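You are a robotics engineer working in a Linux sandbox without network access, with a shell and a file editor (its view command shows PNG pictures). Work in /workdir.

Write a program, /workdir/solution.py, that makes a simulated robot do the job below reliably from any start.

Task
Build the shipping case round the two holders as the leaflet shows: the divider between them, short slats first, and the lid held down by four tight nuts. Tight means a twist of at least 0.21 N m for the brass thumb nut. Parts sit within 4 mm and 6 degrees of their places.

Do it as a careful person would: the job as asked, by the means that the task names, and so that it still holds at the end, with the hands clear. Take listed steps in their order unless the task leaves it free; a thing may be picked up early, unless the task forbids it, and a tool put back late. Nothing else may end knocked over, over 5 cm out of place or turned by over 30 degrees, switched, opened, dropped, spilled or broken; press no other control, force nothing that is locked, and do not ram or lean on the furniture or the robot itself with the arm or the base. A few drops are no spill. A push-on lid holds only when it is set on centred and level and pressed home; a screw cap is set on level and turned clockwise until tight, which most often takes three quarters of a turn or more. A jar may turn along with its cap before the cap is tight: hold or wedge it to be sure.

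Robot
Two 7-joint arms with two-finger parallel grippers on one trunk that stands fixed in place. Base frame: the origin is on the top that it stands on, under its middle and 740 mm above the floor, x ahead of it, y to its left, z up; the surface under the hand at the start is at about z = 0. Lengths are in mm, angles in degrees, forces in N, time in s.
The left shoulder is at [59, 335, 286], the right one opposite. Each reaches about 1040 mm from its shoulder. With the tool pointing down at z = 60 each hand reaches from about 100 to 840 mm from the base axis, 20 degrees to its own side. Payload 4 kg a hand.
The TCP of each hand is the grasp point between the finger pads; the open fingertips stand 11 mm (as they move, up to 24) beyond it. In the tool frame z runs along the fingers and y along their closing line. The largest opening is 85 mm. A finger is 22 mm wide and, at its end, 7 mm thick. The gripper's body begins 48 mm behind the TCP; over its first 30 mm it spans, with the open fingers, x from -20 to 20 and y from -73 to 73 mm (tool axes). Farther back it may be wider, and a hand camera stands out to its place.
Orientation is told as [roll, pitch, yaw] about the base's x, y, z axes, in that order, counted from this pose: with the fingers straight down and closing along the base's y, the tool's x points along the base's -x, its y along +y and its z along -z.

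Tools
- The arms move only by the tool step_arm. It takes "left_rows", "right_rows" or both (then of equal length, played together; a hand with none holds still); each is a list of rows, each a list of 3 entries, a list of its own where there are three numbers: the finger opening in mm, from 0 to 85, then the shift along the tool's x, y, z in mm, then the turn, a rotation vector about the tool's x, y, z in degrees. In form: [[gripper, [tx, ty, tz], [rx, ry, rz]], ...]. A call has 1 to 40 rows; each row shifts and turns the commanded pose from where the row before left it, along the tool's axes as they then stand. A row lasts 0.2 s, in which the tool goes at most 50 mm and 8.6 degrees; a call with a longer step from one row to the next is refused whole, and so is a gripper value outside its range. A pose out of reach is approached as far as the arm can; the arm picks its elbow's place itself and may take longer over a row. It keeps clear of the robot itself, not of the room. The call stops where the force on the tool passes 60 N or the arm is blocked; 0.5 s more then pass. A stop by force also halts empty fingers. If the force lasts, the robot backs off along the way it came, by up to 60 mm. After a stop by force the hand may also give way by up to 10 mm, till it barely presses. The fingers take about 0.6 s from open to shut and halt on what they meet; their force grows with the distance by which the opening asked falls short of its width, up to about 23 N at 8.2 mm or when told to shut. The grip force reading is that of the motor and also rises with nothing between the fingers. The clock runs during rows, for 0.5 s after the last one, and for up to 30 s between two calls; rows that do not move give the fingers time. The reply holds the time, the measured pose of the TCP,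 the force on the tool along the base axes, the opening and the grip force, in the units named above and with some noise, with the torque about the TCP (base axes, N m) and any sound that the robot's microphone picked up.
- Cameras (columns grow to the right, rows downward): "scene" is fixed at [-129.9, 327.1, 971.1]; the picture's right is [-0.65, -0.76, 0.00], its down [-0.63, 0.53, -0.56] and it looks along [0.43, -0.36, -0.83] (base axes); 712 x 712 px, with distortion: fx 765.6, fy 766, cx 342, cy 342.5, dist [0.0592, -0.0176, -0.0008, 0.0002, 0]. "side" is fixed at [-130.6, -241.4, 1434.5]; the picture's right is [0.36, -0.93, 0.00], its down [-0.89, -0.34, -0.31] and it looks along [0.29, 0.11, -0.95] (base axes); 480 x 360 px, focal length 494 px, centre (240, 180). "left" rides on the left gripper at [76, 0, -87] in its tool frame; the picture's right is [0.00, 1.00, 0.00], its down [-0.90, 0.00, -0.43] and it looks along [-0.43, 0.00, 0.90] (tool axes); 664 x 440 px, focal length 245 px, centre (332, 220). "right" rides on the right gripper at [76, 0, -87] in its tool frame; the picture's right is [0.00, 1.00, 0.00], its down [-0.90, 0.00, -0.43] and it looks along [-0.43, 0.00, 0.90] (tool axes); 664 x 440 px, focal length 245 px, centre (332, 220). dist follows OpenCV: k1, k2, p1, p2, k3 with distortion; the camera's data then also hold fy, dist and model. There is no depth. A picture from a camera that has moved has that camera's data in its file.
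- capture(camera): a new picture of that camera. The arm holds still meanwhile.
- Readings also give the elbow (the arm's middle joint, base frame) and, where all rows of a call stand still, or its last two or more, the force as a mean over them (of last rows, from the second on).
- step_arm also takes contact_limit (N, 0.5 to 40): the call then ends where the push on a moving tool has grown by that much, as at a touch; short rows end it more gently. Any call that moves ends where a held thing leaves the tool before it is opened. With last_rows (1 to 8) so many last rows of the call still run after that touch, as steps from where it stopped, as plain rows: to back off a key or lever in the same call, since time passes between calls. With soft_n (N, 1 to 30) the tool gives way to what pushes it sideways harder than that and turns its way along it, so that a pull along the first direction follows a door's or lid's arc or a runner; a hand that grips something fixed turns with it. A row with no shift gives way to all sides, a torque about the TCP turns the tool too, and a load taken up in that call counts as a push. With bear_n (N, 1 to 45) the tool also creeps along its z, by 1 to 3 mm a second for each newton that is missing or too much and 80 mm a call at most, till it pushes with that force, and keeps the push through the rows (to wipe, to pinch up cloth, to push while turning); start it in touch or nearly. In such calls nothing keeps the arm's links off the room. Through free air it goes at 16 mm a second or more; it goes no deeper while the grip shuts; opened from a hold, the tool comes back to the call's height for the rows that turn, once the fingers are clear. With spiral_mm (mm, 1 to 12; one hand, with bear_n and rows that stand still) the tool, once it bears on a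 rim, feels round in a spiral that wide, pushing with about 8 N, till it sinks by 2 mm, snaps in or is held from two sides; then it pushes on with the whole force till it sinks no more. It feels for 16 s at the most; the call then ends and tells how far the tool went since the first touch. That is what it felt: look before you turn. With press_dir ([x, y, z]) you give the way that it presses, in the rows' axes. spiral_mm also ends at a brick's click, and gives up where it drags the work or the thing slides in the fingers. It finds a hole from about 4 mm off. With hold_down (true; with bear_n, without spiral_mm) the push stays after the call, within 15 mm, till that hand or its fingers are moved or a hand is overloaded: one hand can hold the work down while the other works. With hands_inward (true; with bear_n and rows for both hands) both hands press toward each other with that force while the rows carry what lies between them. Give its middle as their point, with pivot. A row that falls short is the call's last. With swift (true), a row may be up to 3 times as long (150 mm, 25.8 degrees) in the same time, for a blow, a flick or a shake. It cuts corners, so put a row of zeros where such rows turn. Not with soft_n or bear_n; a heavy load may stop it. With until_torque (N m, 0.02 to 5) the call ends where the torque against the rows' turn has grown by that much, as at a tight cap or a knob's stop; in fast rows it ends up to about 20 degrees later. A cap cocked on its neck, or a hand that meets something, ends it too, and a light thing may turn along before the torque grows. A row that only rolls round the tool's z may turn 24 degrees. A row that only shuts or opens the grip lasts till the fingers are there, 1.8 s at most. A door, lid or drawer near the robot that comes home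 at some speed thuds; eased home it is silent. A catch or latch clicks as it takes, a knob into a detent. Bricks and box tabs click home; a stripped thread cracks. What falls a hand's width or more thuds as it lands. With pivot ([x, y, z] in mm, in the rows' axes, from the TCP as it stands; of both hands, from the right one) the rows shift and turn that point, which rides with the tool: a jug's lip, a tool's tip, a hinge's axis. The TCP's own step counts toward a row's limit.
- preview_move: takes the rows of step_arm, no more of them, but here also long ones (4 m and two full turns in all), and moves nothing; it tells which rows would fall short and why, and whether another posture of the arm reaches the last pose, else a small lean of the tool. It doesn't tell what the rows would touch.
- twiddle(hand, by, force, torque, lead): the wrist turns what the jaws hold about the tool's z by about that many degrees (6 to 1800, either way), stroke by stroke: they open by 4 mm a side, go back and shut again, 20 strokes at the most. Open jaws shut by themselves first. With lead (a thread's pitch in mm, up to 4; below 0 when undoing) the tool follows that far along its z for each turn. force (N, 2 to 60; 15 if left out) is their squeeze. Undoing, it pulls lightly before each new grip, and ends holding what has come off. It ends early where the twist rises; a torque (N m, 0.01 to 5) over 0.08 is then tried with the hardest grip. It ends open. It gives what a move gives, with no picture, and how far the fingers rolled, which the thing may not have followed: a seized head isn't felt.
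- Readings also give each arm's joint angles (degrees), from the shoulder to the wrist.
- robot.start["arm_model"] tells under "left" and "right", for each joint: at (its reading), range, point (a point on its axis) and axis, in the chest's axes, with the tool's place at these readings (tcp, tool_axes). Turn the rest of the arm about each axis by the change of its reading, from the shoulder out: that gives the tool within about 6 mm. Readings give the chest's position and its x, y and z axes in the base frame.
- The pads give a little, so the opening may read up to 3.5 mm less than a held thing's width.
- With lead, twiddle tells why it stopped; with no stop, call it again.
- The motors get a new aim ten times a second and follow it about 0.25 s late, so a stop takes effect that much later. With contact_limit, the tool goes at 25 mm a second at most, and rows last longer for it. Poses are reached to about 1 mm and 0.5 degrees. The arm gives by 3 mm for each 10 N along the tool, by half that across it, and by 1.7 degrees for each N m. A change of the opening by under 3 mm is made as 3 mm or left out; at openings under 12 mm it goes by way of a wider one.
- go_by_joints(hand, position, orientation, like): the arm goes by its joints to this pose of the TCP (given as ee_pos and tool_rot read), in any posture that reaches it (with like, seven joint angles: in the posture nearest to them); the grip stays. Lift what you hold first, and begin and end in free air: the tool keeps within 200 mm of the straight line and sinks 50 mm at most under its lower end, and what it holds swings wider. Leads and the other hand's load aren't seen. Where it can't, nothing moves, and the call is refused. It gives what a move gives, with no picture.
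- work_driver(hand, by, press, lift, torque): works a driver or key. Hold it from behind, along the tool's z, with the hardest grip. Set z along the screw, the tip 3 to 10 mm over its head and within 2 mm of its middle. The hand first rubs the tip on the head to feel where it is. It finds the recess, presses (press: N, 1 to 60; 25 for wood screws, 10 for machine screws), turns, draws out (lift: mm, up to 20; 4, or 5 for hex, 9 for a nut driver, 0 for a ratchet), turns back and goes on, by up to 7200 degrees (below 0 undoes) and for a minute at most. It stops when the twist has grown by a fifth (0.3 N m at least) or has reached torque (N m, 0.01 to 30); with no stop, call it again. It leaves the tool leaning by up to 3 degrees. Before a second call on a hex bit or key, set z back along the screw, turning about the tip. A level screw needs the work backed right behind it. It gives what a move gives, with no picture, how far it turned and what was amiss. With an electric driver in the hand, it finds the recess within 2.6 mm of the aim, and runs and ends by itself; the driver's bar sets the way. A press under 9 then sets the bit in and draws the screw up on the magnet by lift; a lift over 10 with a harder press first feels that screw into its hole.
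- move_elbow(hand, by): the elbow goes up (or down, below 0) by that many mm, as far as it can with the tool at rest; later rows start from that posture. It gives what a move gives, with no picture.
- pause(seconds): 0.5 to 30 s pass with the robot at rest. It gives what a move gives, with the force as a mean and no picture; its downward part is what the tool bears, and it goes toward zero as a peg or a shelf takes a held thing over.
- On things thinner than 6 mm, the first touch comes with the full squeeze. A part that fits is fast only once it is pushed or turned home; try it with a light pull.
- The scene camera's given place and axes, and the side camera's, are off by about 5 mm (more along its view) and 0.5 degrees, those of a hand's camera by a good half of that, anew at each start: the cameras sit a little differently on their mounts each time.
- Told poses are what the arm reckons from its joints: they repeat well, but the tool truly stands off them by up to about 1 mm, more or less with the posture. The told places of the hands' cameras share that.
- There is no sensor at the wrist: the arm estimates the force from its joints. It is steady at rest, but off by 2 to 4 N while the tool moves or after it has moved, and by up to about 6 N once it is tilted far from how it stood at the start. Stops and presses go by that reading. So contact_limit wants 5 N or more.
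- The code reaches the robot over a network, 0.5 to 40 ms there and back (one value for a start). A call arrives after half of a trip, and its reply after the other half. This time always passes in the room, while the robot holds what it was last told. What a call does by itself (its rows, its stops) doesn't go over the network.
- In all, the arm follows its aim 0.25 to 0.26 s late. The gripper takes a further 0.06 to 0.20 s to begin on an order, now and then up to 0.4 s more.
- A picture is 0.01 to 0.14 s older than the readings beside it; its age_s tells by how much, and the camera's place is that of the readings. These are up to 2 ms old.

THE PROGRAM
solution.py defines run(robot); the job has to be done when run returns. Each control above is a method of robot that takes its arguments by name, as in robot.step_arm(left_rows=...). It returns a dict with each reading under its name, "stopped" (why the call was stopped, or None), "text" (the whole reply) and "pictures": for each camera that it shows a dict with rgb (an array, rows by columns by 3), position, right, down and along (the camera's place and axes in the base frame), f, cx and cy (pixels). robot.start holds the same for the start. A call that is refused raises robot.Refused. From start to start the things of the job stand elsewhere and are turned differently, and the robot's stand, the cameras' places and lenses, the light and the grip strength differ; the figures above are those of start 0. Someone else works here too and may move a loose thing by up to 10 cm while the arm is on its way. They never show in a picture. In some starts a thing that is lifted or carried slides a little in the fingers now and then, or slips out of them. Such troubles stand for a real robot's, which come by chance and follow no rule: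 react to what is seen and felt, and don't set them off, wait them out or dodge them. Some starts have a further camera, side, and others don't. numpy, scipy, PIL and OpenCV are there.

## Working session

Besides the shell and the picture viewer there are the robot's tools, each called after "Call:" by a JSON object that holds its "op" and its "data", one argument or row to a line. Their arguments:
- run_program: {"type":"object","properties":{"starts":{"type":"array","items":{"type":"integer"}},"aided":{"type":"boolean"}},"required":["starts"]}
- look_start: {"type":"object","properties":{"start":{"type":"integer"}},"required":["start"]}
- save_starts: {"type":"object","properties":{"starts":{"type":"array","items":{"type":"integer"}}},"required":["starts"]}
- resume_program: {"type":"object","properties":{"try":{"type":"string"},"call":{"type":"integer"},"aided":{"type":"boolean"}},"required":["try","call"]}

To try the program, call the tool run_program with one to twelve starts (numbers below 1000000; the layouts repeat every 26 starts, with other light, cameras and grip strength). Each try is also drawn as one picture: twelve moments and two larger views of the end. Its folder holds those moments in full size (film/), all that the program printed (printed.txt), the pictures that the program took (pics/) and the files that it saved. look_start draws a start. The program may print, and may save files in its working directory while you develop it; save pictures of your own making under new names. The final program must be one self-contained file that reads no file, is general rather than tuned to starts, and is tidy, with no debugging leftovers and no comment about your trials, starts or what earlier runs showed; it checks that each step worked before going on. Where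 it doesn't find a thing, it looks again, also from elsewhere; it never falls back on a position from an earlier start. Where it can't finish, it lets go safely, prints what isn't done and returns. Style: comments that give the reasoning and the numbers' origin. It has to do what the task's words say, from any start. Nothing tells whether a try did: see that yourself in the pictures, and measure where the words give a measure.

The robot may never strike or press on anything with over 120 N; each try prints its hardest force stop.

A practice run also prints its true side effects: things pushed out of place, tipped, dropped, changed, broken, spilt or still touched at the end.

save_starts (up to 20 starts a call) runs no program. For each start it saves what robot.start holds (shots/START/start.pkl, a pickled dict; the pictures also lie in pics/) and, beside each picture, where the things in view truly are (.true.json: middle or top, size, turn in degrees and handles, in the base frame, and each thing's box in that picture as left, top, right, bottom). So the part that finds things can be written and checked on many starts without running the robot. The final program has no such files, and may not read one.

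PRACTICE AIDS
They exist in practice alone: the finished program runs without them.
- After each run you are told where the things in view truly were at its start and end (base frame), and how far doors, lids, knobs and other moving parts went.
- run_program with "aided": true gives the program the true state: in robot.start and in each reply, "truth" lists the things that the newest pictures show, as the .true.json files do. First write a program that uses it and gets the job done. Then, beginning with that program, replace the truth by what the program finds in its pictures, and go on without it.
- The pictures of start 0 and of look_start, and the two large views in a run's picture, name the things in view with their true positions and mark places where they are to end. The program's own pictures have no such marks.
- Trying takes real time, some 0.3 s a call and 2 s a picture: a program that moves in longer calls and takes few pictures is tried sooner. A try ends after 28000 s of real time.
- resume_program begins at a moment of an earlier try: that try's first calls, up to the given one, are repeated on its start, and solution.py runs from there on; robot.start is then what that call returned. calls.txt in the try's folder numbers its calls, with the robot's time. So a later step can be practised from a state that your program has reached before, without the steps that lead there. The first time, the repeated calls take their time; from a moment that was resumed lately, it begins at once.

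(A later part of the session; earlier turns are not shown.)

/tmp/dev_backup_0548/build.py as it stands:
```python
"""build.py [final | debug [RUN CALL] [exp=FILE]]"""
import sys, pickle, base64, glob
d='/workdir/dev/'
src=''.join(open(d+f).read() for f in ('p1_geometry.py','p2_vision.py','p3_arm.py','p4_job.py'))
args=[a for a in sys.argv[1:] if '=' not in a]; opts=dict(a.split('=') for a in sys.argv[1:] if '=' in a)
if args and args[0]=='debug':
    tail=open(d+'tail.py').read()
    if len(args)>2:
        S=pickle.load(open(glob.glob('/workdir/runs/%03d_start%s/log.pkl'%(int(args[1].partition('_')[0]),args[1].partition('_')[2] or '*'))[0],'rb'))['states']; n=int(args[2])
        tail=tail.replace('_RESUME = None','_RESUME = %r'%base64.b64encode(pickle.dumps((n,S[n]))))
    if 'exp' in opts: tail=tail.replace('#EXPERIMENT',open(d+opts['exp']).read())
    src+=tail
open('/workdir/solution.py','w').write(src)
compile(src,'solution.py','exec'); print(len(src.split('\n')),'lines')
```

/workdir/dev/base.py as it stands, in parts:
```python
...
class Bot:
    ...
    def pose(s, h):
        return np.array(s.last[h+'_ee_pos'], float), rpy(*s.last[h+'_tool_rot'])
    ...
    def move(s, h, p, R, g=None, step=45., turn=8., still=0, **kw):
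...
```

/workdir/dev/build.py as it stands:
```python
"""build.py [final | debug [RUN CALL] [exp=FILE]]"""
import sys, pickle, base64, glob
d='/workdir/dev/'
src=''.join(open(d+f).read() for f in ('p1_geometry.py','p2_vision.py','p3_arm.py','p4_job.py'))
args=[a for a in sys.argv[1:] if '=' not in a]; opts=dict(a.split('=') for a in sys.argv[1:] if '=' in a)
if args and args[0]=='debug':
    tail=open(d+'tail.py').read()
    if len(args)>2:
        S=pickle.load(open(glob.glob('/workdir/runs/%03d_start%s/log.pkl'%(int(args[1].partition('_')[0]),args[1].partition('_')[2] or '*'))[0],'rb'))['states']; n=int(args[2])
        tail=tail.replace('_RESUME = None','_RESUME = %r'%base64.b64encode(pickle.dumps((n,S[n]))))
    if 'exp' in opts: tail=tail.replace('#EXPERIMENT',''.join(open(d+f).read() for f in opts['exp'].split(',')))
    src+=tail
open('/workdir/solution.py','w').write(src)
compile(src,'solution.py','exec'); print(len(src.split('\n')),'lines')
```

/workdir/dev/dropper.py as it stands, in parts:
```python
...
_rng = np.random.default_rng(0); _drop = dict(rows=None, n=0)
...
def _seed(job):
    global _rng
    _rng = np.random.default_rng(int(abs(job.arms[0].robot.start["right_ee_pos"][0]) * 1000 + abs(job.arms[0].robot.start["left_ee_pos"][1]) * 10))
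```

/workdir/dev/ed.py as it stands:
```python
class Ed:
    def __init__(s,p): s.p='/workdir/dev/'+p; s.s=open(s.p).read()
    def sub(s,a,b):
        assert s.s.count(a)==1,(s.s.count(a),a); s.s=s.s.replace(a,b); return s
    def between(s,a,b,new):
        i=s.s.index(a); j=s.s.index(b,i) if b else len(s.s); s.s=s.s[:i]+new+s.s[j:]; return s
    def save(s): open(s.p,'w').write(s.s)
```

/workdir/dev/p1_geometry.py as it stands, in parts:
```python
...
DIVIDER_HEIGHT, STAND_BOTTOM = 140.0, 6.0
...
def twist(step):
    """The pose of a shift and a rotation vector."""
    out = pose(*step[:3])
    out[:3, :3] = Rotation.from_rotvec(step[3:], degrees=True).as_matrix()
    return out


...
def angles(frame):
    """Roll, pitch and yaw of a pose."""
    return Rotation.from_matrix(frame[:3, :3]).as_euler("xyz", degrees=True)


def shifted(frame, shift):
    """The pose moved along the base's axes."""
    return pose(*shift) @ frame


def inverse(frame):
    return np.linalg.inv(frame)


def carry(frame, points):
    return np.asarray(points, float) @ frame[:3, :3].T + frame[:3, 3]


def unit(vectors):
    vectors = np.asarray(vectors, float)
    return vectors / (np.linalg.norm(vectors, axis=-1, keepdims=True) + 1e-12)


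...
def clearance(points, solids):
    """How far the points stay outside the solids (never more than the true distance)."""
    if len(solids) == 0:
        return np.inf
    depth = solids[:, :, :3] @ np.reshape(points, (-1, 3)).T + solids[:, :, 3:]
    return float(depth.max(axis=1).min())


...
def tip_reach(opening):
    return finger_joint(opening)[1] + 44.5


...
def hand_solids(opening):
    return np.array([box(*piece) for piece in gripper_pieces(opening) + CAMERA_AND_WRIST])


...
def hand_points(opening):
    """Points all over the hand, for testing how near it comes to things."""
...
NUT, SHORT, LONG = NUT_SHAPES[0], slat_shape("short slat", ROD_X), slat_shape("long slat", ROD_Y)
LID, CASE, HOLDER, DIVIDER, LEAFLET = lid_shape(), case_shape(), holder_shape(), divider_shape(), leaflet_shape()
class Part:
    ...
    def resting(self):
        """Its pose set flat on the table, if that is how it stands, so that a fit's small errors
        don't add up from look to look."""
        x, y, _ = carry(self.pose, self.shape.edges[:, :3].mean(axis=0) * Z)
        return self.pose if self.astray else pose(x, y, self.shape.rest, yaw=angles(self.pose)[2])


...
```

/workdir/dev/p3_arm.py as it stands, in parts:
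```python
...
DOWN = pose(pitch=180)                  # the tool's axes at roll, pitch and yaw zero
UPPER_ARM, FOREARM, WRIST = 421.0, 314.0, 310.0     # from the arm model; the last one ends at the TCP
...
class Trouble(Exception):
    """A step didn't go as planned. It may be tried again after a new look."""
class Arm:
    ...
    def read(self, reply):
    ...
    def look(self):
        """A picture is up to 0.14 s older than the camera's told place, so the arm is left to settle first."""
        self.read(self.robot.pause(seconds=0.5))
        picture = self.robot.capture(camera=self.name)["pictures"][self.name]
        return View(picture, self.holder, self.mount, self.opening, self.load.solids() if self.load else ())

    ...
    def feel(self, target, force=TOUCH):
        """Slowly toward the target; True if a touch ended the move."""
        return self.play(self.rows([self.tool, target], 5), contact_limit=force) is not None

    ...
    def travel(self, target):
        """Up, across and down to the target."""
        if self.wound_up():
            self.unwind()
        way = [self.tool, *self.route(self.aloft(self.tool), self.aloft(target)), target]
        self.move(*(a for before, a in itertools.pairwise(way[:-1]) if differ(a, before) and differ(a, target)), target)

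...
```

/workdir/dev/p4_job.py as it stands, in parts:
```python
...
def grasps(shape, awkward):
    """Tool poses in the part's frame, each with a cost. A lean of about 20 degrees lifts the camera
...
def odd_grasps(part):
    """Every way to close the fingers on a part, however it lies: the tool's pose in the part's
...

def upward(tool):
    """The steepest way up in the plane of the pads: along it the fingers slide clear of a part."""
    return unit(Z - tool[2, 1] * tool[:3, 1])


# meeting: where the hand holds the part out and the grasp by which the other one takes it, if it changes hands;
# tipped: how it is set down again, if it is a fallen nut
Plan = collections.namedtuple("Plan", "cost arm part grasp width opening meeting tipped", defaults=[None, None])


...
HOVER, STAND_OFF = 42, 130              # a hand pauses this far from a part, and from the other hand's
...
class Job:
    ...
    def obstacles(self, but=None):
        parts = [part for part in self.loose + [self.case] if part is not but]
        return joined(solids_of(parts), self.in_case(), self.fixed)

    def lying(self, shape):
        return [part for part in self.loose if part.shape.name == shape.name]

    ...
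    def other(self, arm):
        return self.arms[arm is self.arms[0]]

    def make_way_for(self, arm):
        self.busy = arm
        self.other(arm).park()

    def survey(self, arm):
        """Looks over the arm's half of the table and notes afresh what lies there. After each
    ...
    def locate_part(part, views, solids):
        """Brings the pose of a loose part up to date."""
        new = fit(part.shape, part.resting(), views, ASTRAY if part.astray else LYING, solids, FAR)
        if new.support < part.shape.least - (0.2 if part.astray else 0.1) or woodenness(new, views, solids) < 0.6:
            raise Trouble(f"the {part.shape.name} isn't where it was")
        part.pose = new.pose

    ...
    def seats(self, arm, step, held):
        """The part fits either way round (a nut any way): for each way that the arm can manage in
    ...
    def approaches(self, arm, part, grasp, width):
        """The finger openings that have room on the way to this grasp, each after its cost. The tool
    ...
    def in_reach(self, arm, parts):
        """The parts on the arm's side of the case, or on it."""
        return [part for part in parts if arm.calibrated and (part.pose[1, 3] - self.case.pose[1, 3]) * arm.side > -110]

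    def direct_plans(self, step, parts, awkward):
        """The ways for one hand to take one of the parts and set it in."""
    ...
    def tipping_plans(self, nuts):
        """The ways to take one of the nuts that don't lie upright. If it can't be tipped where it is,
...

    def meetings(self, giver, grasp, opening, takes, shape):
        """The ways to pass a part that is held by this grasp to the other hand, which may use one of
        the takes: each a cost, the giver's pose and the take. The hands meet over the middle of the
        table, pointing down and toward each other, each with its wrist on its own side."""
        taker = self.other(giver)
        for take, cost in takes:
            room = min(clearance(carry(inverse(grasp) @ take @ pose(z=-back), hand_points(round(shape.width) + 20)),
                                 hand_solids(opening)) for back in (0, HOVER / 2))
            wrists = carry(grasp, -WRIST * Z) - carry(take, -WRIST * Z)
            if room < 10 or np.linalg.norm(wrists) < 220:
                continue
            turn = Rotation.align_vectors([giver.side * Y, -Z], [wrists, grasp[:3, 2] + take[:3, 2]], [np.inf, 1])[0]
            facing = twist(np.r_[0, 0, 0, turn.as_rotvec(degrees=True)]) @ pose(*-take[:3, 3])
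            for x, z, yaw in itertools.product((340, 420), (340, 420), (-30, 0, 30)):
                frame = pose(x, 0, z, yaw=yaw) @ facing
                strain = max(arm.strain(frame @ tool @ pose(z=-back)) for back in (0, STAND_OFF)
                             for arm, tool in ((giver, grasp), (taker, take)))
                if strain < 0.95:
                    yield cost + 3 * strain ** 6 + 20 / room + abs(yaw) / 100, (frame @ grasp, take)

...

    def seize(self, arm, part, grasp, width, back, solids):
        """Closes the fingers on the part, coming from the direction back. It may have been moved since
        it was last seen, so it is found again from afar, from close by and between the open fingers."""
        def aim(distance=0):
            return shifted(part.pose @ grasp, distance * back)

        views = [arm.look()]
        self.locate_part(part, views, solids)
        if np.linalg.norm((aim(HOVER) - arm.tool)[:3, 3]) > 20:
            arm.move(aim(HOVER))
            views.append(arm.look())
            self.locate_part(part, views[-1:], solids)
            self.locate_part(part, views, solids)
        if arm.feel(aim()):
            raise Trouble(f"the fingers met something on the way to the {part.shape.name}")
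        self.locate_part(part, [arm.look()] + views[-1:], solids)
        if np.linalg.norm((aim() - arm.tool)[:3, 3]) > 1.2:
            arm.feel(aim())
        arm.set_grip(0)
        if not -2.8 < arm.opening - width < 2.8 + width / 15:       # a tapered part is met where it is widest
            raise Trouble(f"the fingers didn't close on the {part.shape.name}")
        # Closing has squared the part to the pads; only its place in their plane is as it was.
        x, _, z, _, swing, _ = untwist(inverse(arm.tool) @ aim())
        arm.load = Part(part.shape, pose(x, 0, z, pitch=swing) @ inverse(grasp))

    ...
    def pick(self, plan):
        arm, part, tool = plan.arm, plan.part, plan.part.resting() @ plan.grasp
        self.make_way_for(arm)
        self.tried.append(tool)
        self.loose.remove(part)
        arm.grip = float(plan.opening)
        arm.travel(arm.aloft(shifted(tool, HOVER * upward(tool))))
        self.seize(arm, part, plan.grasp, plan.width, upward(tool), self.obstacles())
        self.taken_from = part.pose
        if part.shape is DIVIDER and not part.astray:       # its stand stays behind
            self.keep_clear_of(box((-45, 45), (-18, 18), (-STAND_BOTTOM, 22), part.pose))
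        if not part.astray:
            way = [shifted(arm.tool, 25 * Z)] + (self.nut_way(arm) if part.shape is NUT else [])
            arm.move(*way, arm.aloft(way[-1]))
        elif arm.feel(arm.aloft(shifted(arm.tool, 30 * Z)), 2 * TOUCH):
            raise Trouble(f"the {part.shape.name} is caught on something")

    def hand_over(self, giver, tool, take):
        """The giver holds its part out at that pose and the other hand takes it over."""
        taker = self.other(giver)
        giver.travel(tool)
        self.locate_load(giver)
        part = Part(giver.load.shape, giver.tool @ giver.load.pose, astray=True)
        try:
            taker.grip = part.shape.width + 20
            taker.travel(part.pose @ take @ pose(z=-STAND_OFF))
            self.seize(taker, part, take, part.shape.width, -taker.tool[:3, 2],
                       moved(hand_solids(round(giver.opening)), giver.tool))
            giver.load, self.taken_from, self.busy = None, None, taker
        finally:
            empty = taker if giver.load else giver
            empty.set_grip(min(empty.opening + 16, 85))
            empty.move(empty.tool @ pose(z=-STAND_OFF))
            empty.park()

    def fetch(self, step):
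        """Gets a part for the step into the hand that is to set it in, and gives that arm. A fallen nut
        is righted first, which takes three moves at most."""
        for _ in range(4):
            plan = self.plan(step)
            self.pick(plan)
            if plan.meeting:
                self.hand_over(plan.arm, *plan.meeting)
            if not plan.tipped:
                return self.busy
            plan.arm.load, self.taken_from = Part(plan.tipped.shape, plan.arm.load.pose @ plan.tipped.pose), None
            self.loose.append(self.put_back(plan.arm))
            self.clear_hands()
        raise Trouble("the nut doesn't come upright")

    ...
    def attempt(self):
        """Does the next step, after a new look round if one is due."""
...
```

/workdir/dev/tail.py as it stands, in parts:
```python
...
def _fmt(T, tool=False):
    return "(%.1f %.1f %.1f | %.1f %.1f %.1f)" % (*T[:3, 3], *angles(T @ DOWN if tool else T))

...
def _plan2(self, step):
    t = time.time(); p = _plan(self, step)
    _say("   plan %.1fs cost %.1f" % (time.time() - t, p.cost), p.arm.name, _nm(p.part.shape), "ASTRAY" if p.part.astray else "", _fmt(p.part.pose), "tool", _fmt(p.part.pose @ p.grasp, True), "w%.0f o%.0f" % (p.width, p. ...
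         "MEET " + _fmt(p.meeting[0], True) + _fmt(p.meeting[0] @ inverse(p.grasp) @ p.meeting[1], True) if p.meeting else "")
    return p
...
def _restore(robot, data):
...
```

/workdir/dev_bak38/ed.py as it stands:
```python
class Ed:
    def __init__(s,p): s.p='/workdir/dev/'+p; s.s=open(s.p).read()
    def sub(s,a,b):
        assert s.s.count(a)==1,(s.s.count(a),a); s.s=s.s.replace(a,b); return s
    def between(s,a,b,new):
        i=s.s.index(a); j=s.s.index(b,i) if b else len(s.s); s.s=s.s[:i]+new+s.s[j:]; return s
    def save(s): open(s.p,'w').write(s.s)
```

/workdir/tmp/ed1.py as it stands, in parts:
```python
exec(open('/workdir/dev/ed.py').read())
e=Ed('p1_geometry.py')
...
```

```bash
cd /workdir && cat dev/dropper.py; echo ------; cat dev/e9.py; echo -----; cat dev/e8.py; ls runs/021_start2 runs/033_start31 runs/036_start100; find runs -name "*.png" -path "*pics*" | wc -l; ls shots | head -30 | tr '\n' ' '; ls shots/0 shots/0/pics
```

```text
# practice only: lets go of the load at a chosen row of a carry, as a slip would
_rng = np.random.default_rng(0); _drop = dict(rows=None, n=0)
def DROP(shape, n): return None
_pick = Job.pick
def _pick2(self, plan):
    part = plan.part; _drop["n"] += 1; _drop["rows"] = DROP(part.shape, _drop["n"])
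    if _drop["rows"] is not None: _say("~~ will drop", part.shape.name, "after rows", _drop["rows"])
    return _pick(self, plan)
Job.pick = _pick2
_send = Arm.send
def _send2(self, rows, **options):
    k = _drop["rows"]
    if self.load is None or k is None: return _send(self, rows, **options)
    if len(rows) > 36: return _send2(self, rows[:36], **options) or _send2(self, rows[36:], **options)
    if k >= len(rows):
        _drop["rows"] -= len(rows); return _send(self, rows, **options)
    _drop["rows"] = None; w = self.load.shape.width + 7
    _say("~~ dropping near", _fmt(functools.reduce(np.matmul, (twist(np.r_[s, t]) for _, s, t in rows[:k + 1]), self.tool), True))
    self.read(self.robot.step_arm(**{self.name + "_rows": rows[:k] + [[w, *r[1:]] for r in rows[k:k + 3]] + [[w, [0, 0, 0], [0, 0, 0]]]}))
    return _send(self, [[0.0, [0, 0, 0], [0, 0, 0]]])
Arm.send = _send2
def _seed(job):
    global _rng
    _rng = np.random.default_rng(int(abs(job.arms[0].robot.start["right_ee_pos"][0]) * 1000 + abs(job.arms[0].robot.start["left_ee_pos"][1]) * 10))
------
def experiment(job):
    arm = job.arms[1]; r = arm.robot._r
    def series(tag):
        T = [arm.tool]; ts = []
        for dt in (0, .1, .1, .1, .2, .4):
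            time.sleep(dt); o = r.capture(camera="left"); T.append(camera_pose(o["pictures"]["left"]) @ inverse(arm.holder)); ts.append(o.get("time"))
        _say(tag, ts, *[np.round(untwist(inverse(T[-1]) @ t), 1).tolist() for t in T[:-1]], o["pictures"]["left"].get("age_s"), list(o["pictures"]["left"]), list(o))
    for x, y, z, pitch, yaw in SURVEY[:4]:
        arm.travel(pose(x, y, z, 0, pitch, yaw) @ DOWN); series("survey")
    arm.move(shifted(arm.tool, 100 * Z)); series("up")
    arm.move(shifted(arm.tool, -140 * Z)); series("down")
    arm.feel(shifted(arm.tool, 30 * Z)); series("feel")
    arm.roll(180); series("roll")
-----
def experiment(job):
    job.steps = job.steps[:7]
    job.run()
runs/021_start2:
calls.txt
drop0.jpg
drop1.jpg
drop2.jpg
drop3.jpg
drop4.jpg
film.png
log.pkl
log.txt
printed.txt
solution.py

runs/033_start31:
calls.txt
film.png
log.pkl
log.txt
printed.txt
solution.py

runs/036_start100:
calls.txt
film.png
log.pkl
log.txt
printed.txt
solution.py
0
0 1 10 11 12 13 14 15 16 17 18 19 2 20 21 22 23 24 25 3 4 5 6 7 8 9 shots/0:
pics
start.pkl

shots/0/pics:
000_left.json
000_left.png
000_left.true.json
000_right.json
000_right.png
000_right.true.json
000_scene.json
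000_scene.png
000_scene.true.json
000_side.json
000_side.png
000_side.true.json
```

```bash
cd /workdir && cat > tmp/ed3.py <<'E'
exec(open('/workdir/dev/ed.py').read())
e=Ed('p4_job.py')
e.sub('''def upward(tool):''','''def prying_grasps():
    """The ways to grip the divider where it lies with an edge off the table: the tool's pose, the width gripped,
    a cost, and the grasp that comes of it. One finger goes under that edge and both close on it askew; as it is
    lifted it turns flat to the pads. Pads with a friction of 0.6 would squeeze it out from 62 degrees on."""
    rims = [pose(x, 0, DIVIDER_HEIGHT, pitch=180) for x in (-36, 0, 36)]
    rims += [pose(50 * side, 0, z, pitch=-90 * side) for side in (-1, 1) for z in (70, 90, 110, 128)]
    for end, rim, under, askew, depth, yaw in itertools.product((pose(), DIVIDER.flip), rims, (-1, 1),
                                                                (20, 32, 44, 55), (7, 12), (0, 180)):
        width = (DIVIDER.width + depth * np.sin(np.radians(askew))) / np.cos(np.radians(askew))
        corner = end @ rim @ pose(y=under * DIVIDER.width / 2, roll=-under * askew)
        yield (corner @ pose(0, -under * width / 2, depth - tip_reach(width), yaw=yaw), width,
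               (askew / 45) ** 4 + (12 - depth) / 5, rim @ pose(z=depth - tip_reach(DIVIDER.width), yaw=yaw))


def upward(tool):''')
e.sub('''# tipped: how it is set down again, if it is a fallen nut
Plan = collections.namedtuple("Plan", "cost arm part grasp width opening meeting tipped", defaults=[None, None])
''','''# tipped: how it is set down again, if it is a fallen nut; settled: the grasp that it turns into, if it is pried up;
# shove: the shift by which it is only pushed, if it has no room for the fingers
Plan = collections.namedtuple("Plan", "cost arm part grasp width opening meeting tipped settled shove",
                              defaults=[None] * 4)
''')
e.between('''    def meetings(self''','''    def seize(self''','''    def takes(self, arm, step):
        """The grasps in which the arm can set the step's part in, each with a cost."""
        return [(take, cost + awkward) for awkward in (False, True) for take, cost in grasps(step.shape, awkward)
                if self.seats(arm, step, inverse(take))]

    def meetings(self, plan, takes):
        """The plan with each of the ways to pass its part on to the other hand, which may use one of the takes. The
        hands meet over the middle of the table, pointing down and toward each other, each wrist on its own side."""
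        giver, taker, width = plan.arm, self.other(plan.arm), round(plan.part.shape.width)
        grasp = plan.grasp if plan.settled is None else plan.settled
        for take, cost in takes:
            room = min(clearance(carry(inverse(grasp) @ take @ pose(z=-back), hand_points(width + 20)),
                                 hand_solids(plan.opening)) for back in (0, HOVER / 2))
            wrists, ahead = carry(grasp, -WRIST * Z) - carry(take, -WRIST * Z), grasp[:3, 2] + take[:3, 2]
            if room < 10 or np.linalg.norm(wrists) < 220 or np.linalg.norm(ahead) < 0.05:
                continue
            turn = Rotation.align_vectors([giver.side * Y, -Z], [wrists, ahead], [np.inf, 1])[0]
            facing = twist(np.r_[0, 0, 0, turn.as_rotvec(degrees=True)]) @ pose(*-take[:3, 3])
            for x, z, yaw in itertools.product((340, 420), (340, 420), (-30, 0, 30)):
                frame = pose(x, 0, z, yaw=yaw) @ facing
                strain = max(arm.strain(frame @ tool @ pose(z=-back)) for back in (0, STAND_OFF)
                             for arm, tool in ((giver, grasp), (taker, take)))
                if strain < 0.95:
                    yield plan._replace(cost=plan.cost + cost + 3 * strain ** 6 + 20 / room + abs(yaw) / 100,
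                                        meeting=(frame @ grasp, take))

    def two_handed_plans(self, step, parts):
        """The best few ways for one hand to take a part as it can and pass it to the other."""
        for arm in self.arms:
            takes = self.takes(self.other(arm), step)
            picks = [Plan(cost + more, arm, part, grasp, width, opening)
                     for part in self.in_reach(arm, parts) for grasp, width, cost in odd_grasps(part)
                     for more, opening in sorted(self.approaches(arm, part, grasp, width))[:1]]
            ways = (list(self.meetings(plan, takes)) for plan in sorted(picks, key=lambda plan: plan.cost))
            yield from itertools.chain(*itertools.islice(filter(None, ways), 20))

    def prying_plans(self, step, parts):
        """The ways to pry up the divider. Unless that is by an end, the other hand has to take it over."""
        for arm in self.arms:
            takes = self.takes(self.other(arm), step)
            for part, (grasp, width, cost, settled) in itertools.product(self.in_reach(arm, parts), prying_grasps()):
                for more, opening in sorted(self.approaches(arm, part, grasp, width))[:1]:
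                    plan = Plan(2 + cost + more, arm, part, grasp, width, opening, settled=settled)
                    upright = settled[2, 2] < -0.9 and self.seats(arm, step, inverse(settled))
                    yield from [plan] if upright else self.meetings(plan, takes)

    def shoving_plans(self, slats):
        """The ways to push one of the slats along by its end, until it stands out past what lies beside it. It has
        to stay where an arm can fold to it. The nearly shut fingers go 7 mm down its end face."""
        for arm in self.arms:
            for slat, way, shift in itertools.product(self.in_reach(arm, slats), (-1, 1), (40, 75, 110)):
                frame, solids = slat.resting(), self.obstacles(but=slat)
                points, shove = carry(frame, slat.shape.edges[:, :3]), way * shift * unit(frame[:3, 0] * (1, 1, 0))
                room = min(clearance(points + part_way, solids) for part_way in np.linspace(0 * X, shove, 9))
                x, y, _ = points.mean(axis=0) + shove
                if room < min(clearance(points, solids), 4) - 2 or x < 200 or abs(y) > 560:
                    continue
                end = pose(*points.mean(axis=0)[:2], points[:, 2].max() - 7, yaw=angles(frame)[2])
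                for aside, yaw in itertools.product((-5, 0, 5), (0, 180)):
                    tool = end @ pose(-way * (slat.shape.feet[0, 0] + 31), aside, tip_reach(6), yaw=yaw) @ DOWN
                    there, grasp = shifted(tool, shove), inverse(frame) @ tool
                    if arm.strain(there) < 1 and clearance(carry(there, hand_points(6)), solids) > 2:
                        yield from (Plan(5 - shift / 100 + more, arm, slat, grasp, 0, opening, shove=shove)
                                    for more, opening in self.approaches(arm, slat, grasp, 0) if opening == 6)

    def plan(self, step):
        """The simplest plan with most room to spare. The less simple ones count too after setbacks, or if it costs
        over 5, which is when the fingers would rub. A part that has gone astray is taken first: it may lie on others."""
        def poor():
            return all(plan.cost > 5 for plan in plans)

        parts = self.lying(step.shape)
        for group in ([part for part in parts if part.astray and self.setbacks < 4], parts):
            ready = [part for part in group if part.shape is step.shape]
            plans = list(self.direct_plans(step, ready, False))
            if poor() or self.setbacks > 1:
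                plans += self.direct_plans(step, ready, True)
            if ready and (poor() or self.setbacks > 2):
                plans += self.two_handed_plans(step, ready)
            if step.shape is DIVIDER and poor():
                plans += self.prying_plans(step, [part for part in group if part.astray])
            if step.shape in (SHORT, LONG) and group is parts and poor():
                plans += self.shoving_plans(group)
            plans += self.tipping_plans([part for part in group if part not in ready])
            if plans:
                return min(plans, key=lambda plan: plan.cost)
        raise Trouble(f"no {step.shape.name} can be had")

''')
e.sub('''        self.taken_from = part.pose
''','''        self.taken_from = part.pose
        if plan.settled is not None:
            arm.load.pose = inverse(plan.settled)
''')
e.sub('''    def hand_over(self, giver''','''    def push_along(self, plan):
        arm, part = plan.arm, plan.part
        self.make_way_for(arm)
        self.tried.append(part.resting() @ plan.grasp)
        arm.grip = float(plan.opening)
        arm.travel(shifted(self.tried[-1], HOVER * Z))
        self.locate_part(part, [arm.look()], self.obstacles(but=part))
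        if arm.feel(part.resting() @ plan.grasp):
            raise Trouble(f"the fingers met something on the way to the {part.shape.name}")
        arm.feel(shifted(arm.tool, plan.shove))
        arm.move(shifted(arm.tool, -5 * unit(plan.shove)))
        self.survey(arm)

    def hand_over(self, giver''')
e.sub('''        """Gets a part for the step into the hand that is to set it in, and gives that arm. A fallen nut
        is righted first, which takes three moves at most."""
        for _ in range(4):
            plan = self.plan(step)
            self.pick(plan)
''','''        """Gets a part for the step into the hand that is to set it in, and gives that arm. A slat that is
        hemmed in is freed first, and a fallen nut is righted; either takes three moves at most."""
        for _ in range(4):
            plan = self.plan(step)
            if plan.shove is not None:
                self.push_along(plan)
                continue
            self.pick(plan)
''')
e.sub('''        raise Trouble("the nut doesn't come upright")''','''        raise Trouble(f"the {step.shape.name} still can't be taken as it lies")''')
e.save()
E
python3 tmp/ed3.py && cat tmp/h1.py | head -30; grep -h "plan " runs/03[678]_*/log.txt | awk '{print $4, $6, $7}' | sort -n | tail -32 | tr '\n' ';'
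```

```text
exec(open('/workdir/tmp/n3.py').read().split("if __name__")[0])
name,first=sys.argv[1].split(':')
R,a,b,ids=next(surveys(name,int(first)))
ims=[]
for i in ids:
    v=R.view(i,np.zeros(6)); im=np.ascontiguousarray(v.rgb[...,::-1]).copy()
    hs=holes_in(v,SLAT_HEIGHT); print(i,len(hs))
    for h in hs: cv2.circle(im,tuple(int(x) for x in v.project(h)),9,(0,0,255),1)
    ims.append(im)
sheet(ims)
3.6 long slat;3.6 nut2 (402.1;3.6 nut2 (408.1;3.6 nut2 (594.6;3.6 short slat;3.6 short slat;3.9 nut1 (430.0;4.0 nut2 (407.3;4.0 short slat;4.1 nut (254.6;4.1 short slat;4.1 short slat;4.5 short slat;4.6 nut1 (310.0;4.6 nut1 (370.0;4.7 nut1 (370.0;4.7 short slat;4.8 nut2 (545.2;5.1 nut1 (490.0;5.2 nut1 (366.8;5.3 nut (562.4;5.7 nut (561.9;6.8 long slat;7.1 long slat;7.1 long slat;7.2 long slat;7.4 long slat;7.4 long slat;7.4 long slat;7.8 long slat;9.8 nut1 (347.9;11.4 nut1 (326.7;
```

```bash
cd /workdir && cat > tmp/pl.py <<'E'
"""pl.py RUN_START CALL|last : plan offline from a saved state"""
import os,sys,glob
src=''.join(open('/workdir/dev/'+f).read() for f in ('p1_geometry.py','p2_vision.py','p3_arm.py','p4_job.py','tail.py'))
os.chdir('/workdir/tmp'); exec(src)
_say=print
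def load(name,call):
    r,s=name.split('_'); S=pickle.load(open('/workdir/runs/%03d_start%s/log.pkl'%(int(r),s),'rb'))['states']
    return _restore(None,S[int(call)])
if __name__=='__main__':
    job=load(sys.argv[1],sys.argv[2]); job.tried=[]
    step=job.steps[0]; parts=job.lying(step.shape)
    for name,ps in (('pry',job.prying_plans(step,parts) if step.shape is DIVIDER else []),('shove',job.shoving_plans(parts) if step.shape in (SHORT,LONG) else [])):
        t=time.time(); ps=sorted(ps,key=lambda p:p.cost); print(name,len(ps),'%.1fs'%(time.time()-t)); seen=[]
        for p in ps:
            k=_fmt(p.part.resting()@p.grasp,True)
            if k in seen: continue
            seen.append(k)
            if len(seen)<9: print('  %.1f'%p.cost,p.arm.name,k,'w%.0f o%d'%(p.width,p.opening),'meet' if p.meeting else '',p.shove if p.shove is None else p.shove.round())
    job.plan(step)
E
python3 tmp/pl.py 38_126 554; python3 tmp/pl.py 38_130 86; python3 tmp/pl.py 33_31 59
```

```text
pry 0 0.0s
shove 18 0.4s
  5.5 left (444.2 338.2 44.4 | 0.0 -0.0 -179.9) w0 o6  [-75.  -0.  -0.]
  5.5 left (444.1 343.2 44.4 | 0.0 -0.0 -179.9) w0 o6  [-75.  -0.  -0.]
  5.5 left (444.1 348.2 44.4 | 0.0 -0.0 -179.9) w0 o6  [-75.  -0.  -0.]
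  5.7 left (444.2 338.2 44.4 | 0.0 -0.0 0.1) w0 o6  [-75.  -0.  -0.]
  5.7 left (444.1 343.2 44.4 | 0.0 -0.0 0.1) w0 o6  [-75.  -0.  -0.]
  5.7 left (444.1 348.2 44.4 | 0.0 -0.0 0.1) w0 o6  [-75.  -0.  -0.]
  5.9 left (433.7 367.7 44.4 | 0.0 -0.0 -179.9) w0 o6  [-40.  -0.  -0.]
  5.9 left (433.7 372.7 44.4 | 0.0 -0.0 -179.9) w0 o6  [-40.  -0.  -0.]
   plan 9.7s cost 5.5 left long slat  (310.2 343.1 0.1 | -0.5 0.1 -179.9) tool (444.1 338.0 44.6 | -0.5 0.1 -179.9) w0 o6 
pry 2630 5.6s
  4.6 left (434.7 262.3 37.6 | 58.9 -2.0 165.9) w15 o35 meet None
  4.7 left (454.0 257.4 36.8 | 58.9 -2.0 165.9) w15 o35 meet None
  5.0 left (471.5 253.1 36.2 | 58.9 -2.0 165.9) w15 o35 meet None
  5.1 left (433.6 257.7 40.6 | 46.9 -2.0 165.9) w20 o40 meet None
  5.1 left (453.0 252.8 39.9 | 46.9 -2.0 165.9) w20 o40 meet None
  5.5 left (470.4 248.5 39.2 | 46.9 -2.0 165.9) w20 o40 meet None
  5.6 left (435.9 267.2 38.8 | 58.9 -2.0 165.9) w11 o31 meet None
  5.7 left (455.3 262.4 38.1 | 58.9 -2.0 165.9) w11 o31 meet None
shove 0 0.0s
   plan 5.7s cost 4.6 left divider ASTRAY (469.0 195.1 26.9 | -88.0 0.9 76.0) tool (434.7 262.3 37.6 | 58.9 -2.0 165.9) w15 o35 MEET (420.0 78.3 348.7 | 0.0 46.1 90.0)(398.2 100.8 248.3 | 153.0 36.0 -130.9)
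pry 3040 5.6s
  5.2 left (433.3 334.0 40.2 | 56.5 -1.8 159.3) w15 o35 meet None
  5.2 left (395.9 348.2 41.4 | 56.5 -1.8 159.3) w15 o35 meet None
  5.3 left (414.6 341.1 40.8 | 56.5 -1.8 159.3) w15 o35 meet None
  5.3 left (431.6 329.5 43.0 | 44.5 -1.8 159.3) w20 o40 meet None
  5.4 left (394.2 343.6 44.3 | 44.5 -1.8 159.3) w20 o40 meet None
  5.4 left (412.9 336.5 43.6 | 44.5 -1.8 159.3) w20 o40 meet None
  5.4 left (452.0 327.0 39.6 | 56.5 -1.8 159.3) w15 o35 meet None
  5.4 left (450.3 322.4 42.4 | 44.5 -1.8 159.3) w20 o40 meet None
shove 0 0.0s
   plan 5.4s cost 5.2 left divider ASTRAY (478.5 256.6 26.8 | -88.2 -1.5 69.3) tool (433.3 334.0 40.2 | 56.5 -1.8 159.3) w15 o35 MEET (420.0 92.3 336.7 | -0.0 44.6 90.0)(398.2 103.3 251.1 | 151.7 37.2 -131.7)
```

```bash
cd /workdir && python3 - <<'E'
exec(open('/workdir/dev/ed.py').read())
e=Ed('tail.py')
e.sub('''_fmt(p.meeting[0] @ inverse(p.grasp) @ p.meeting[1], True) if p.meeting else "")''','''_fmt(p.meeting[0] @ inverse(p.grasp if p.settled is None else p.settled) @ p.meeting[1], True) if p.meeting else "",
         "" if p.settled is None else "PRY", "" if p.shove is None else "SHOVE %s" % p.shove.round())''')
e.save()
E
cat > dev/e10.py <<'E'
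def DROP(shape, n): return int(_rng.choice([2, 3, 3, 4, 4, 5, 5, 5, 7, 9, 12])) if n == 1 else None
def experiment(job):
    _seed(job)
    while len(job.steps) == 24 and job.setbacks < 4: job.attempt()
E
python3 dev/build.py debug exp=dropper.py,e10.py
```

```text
2047 lines
```

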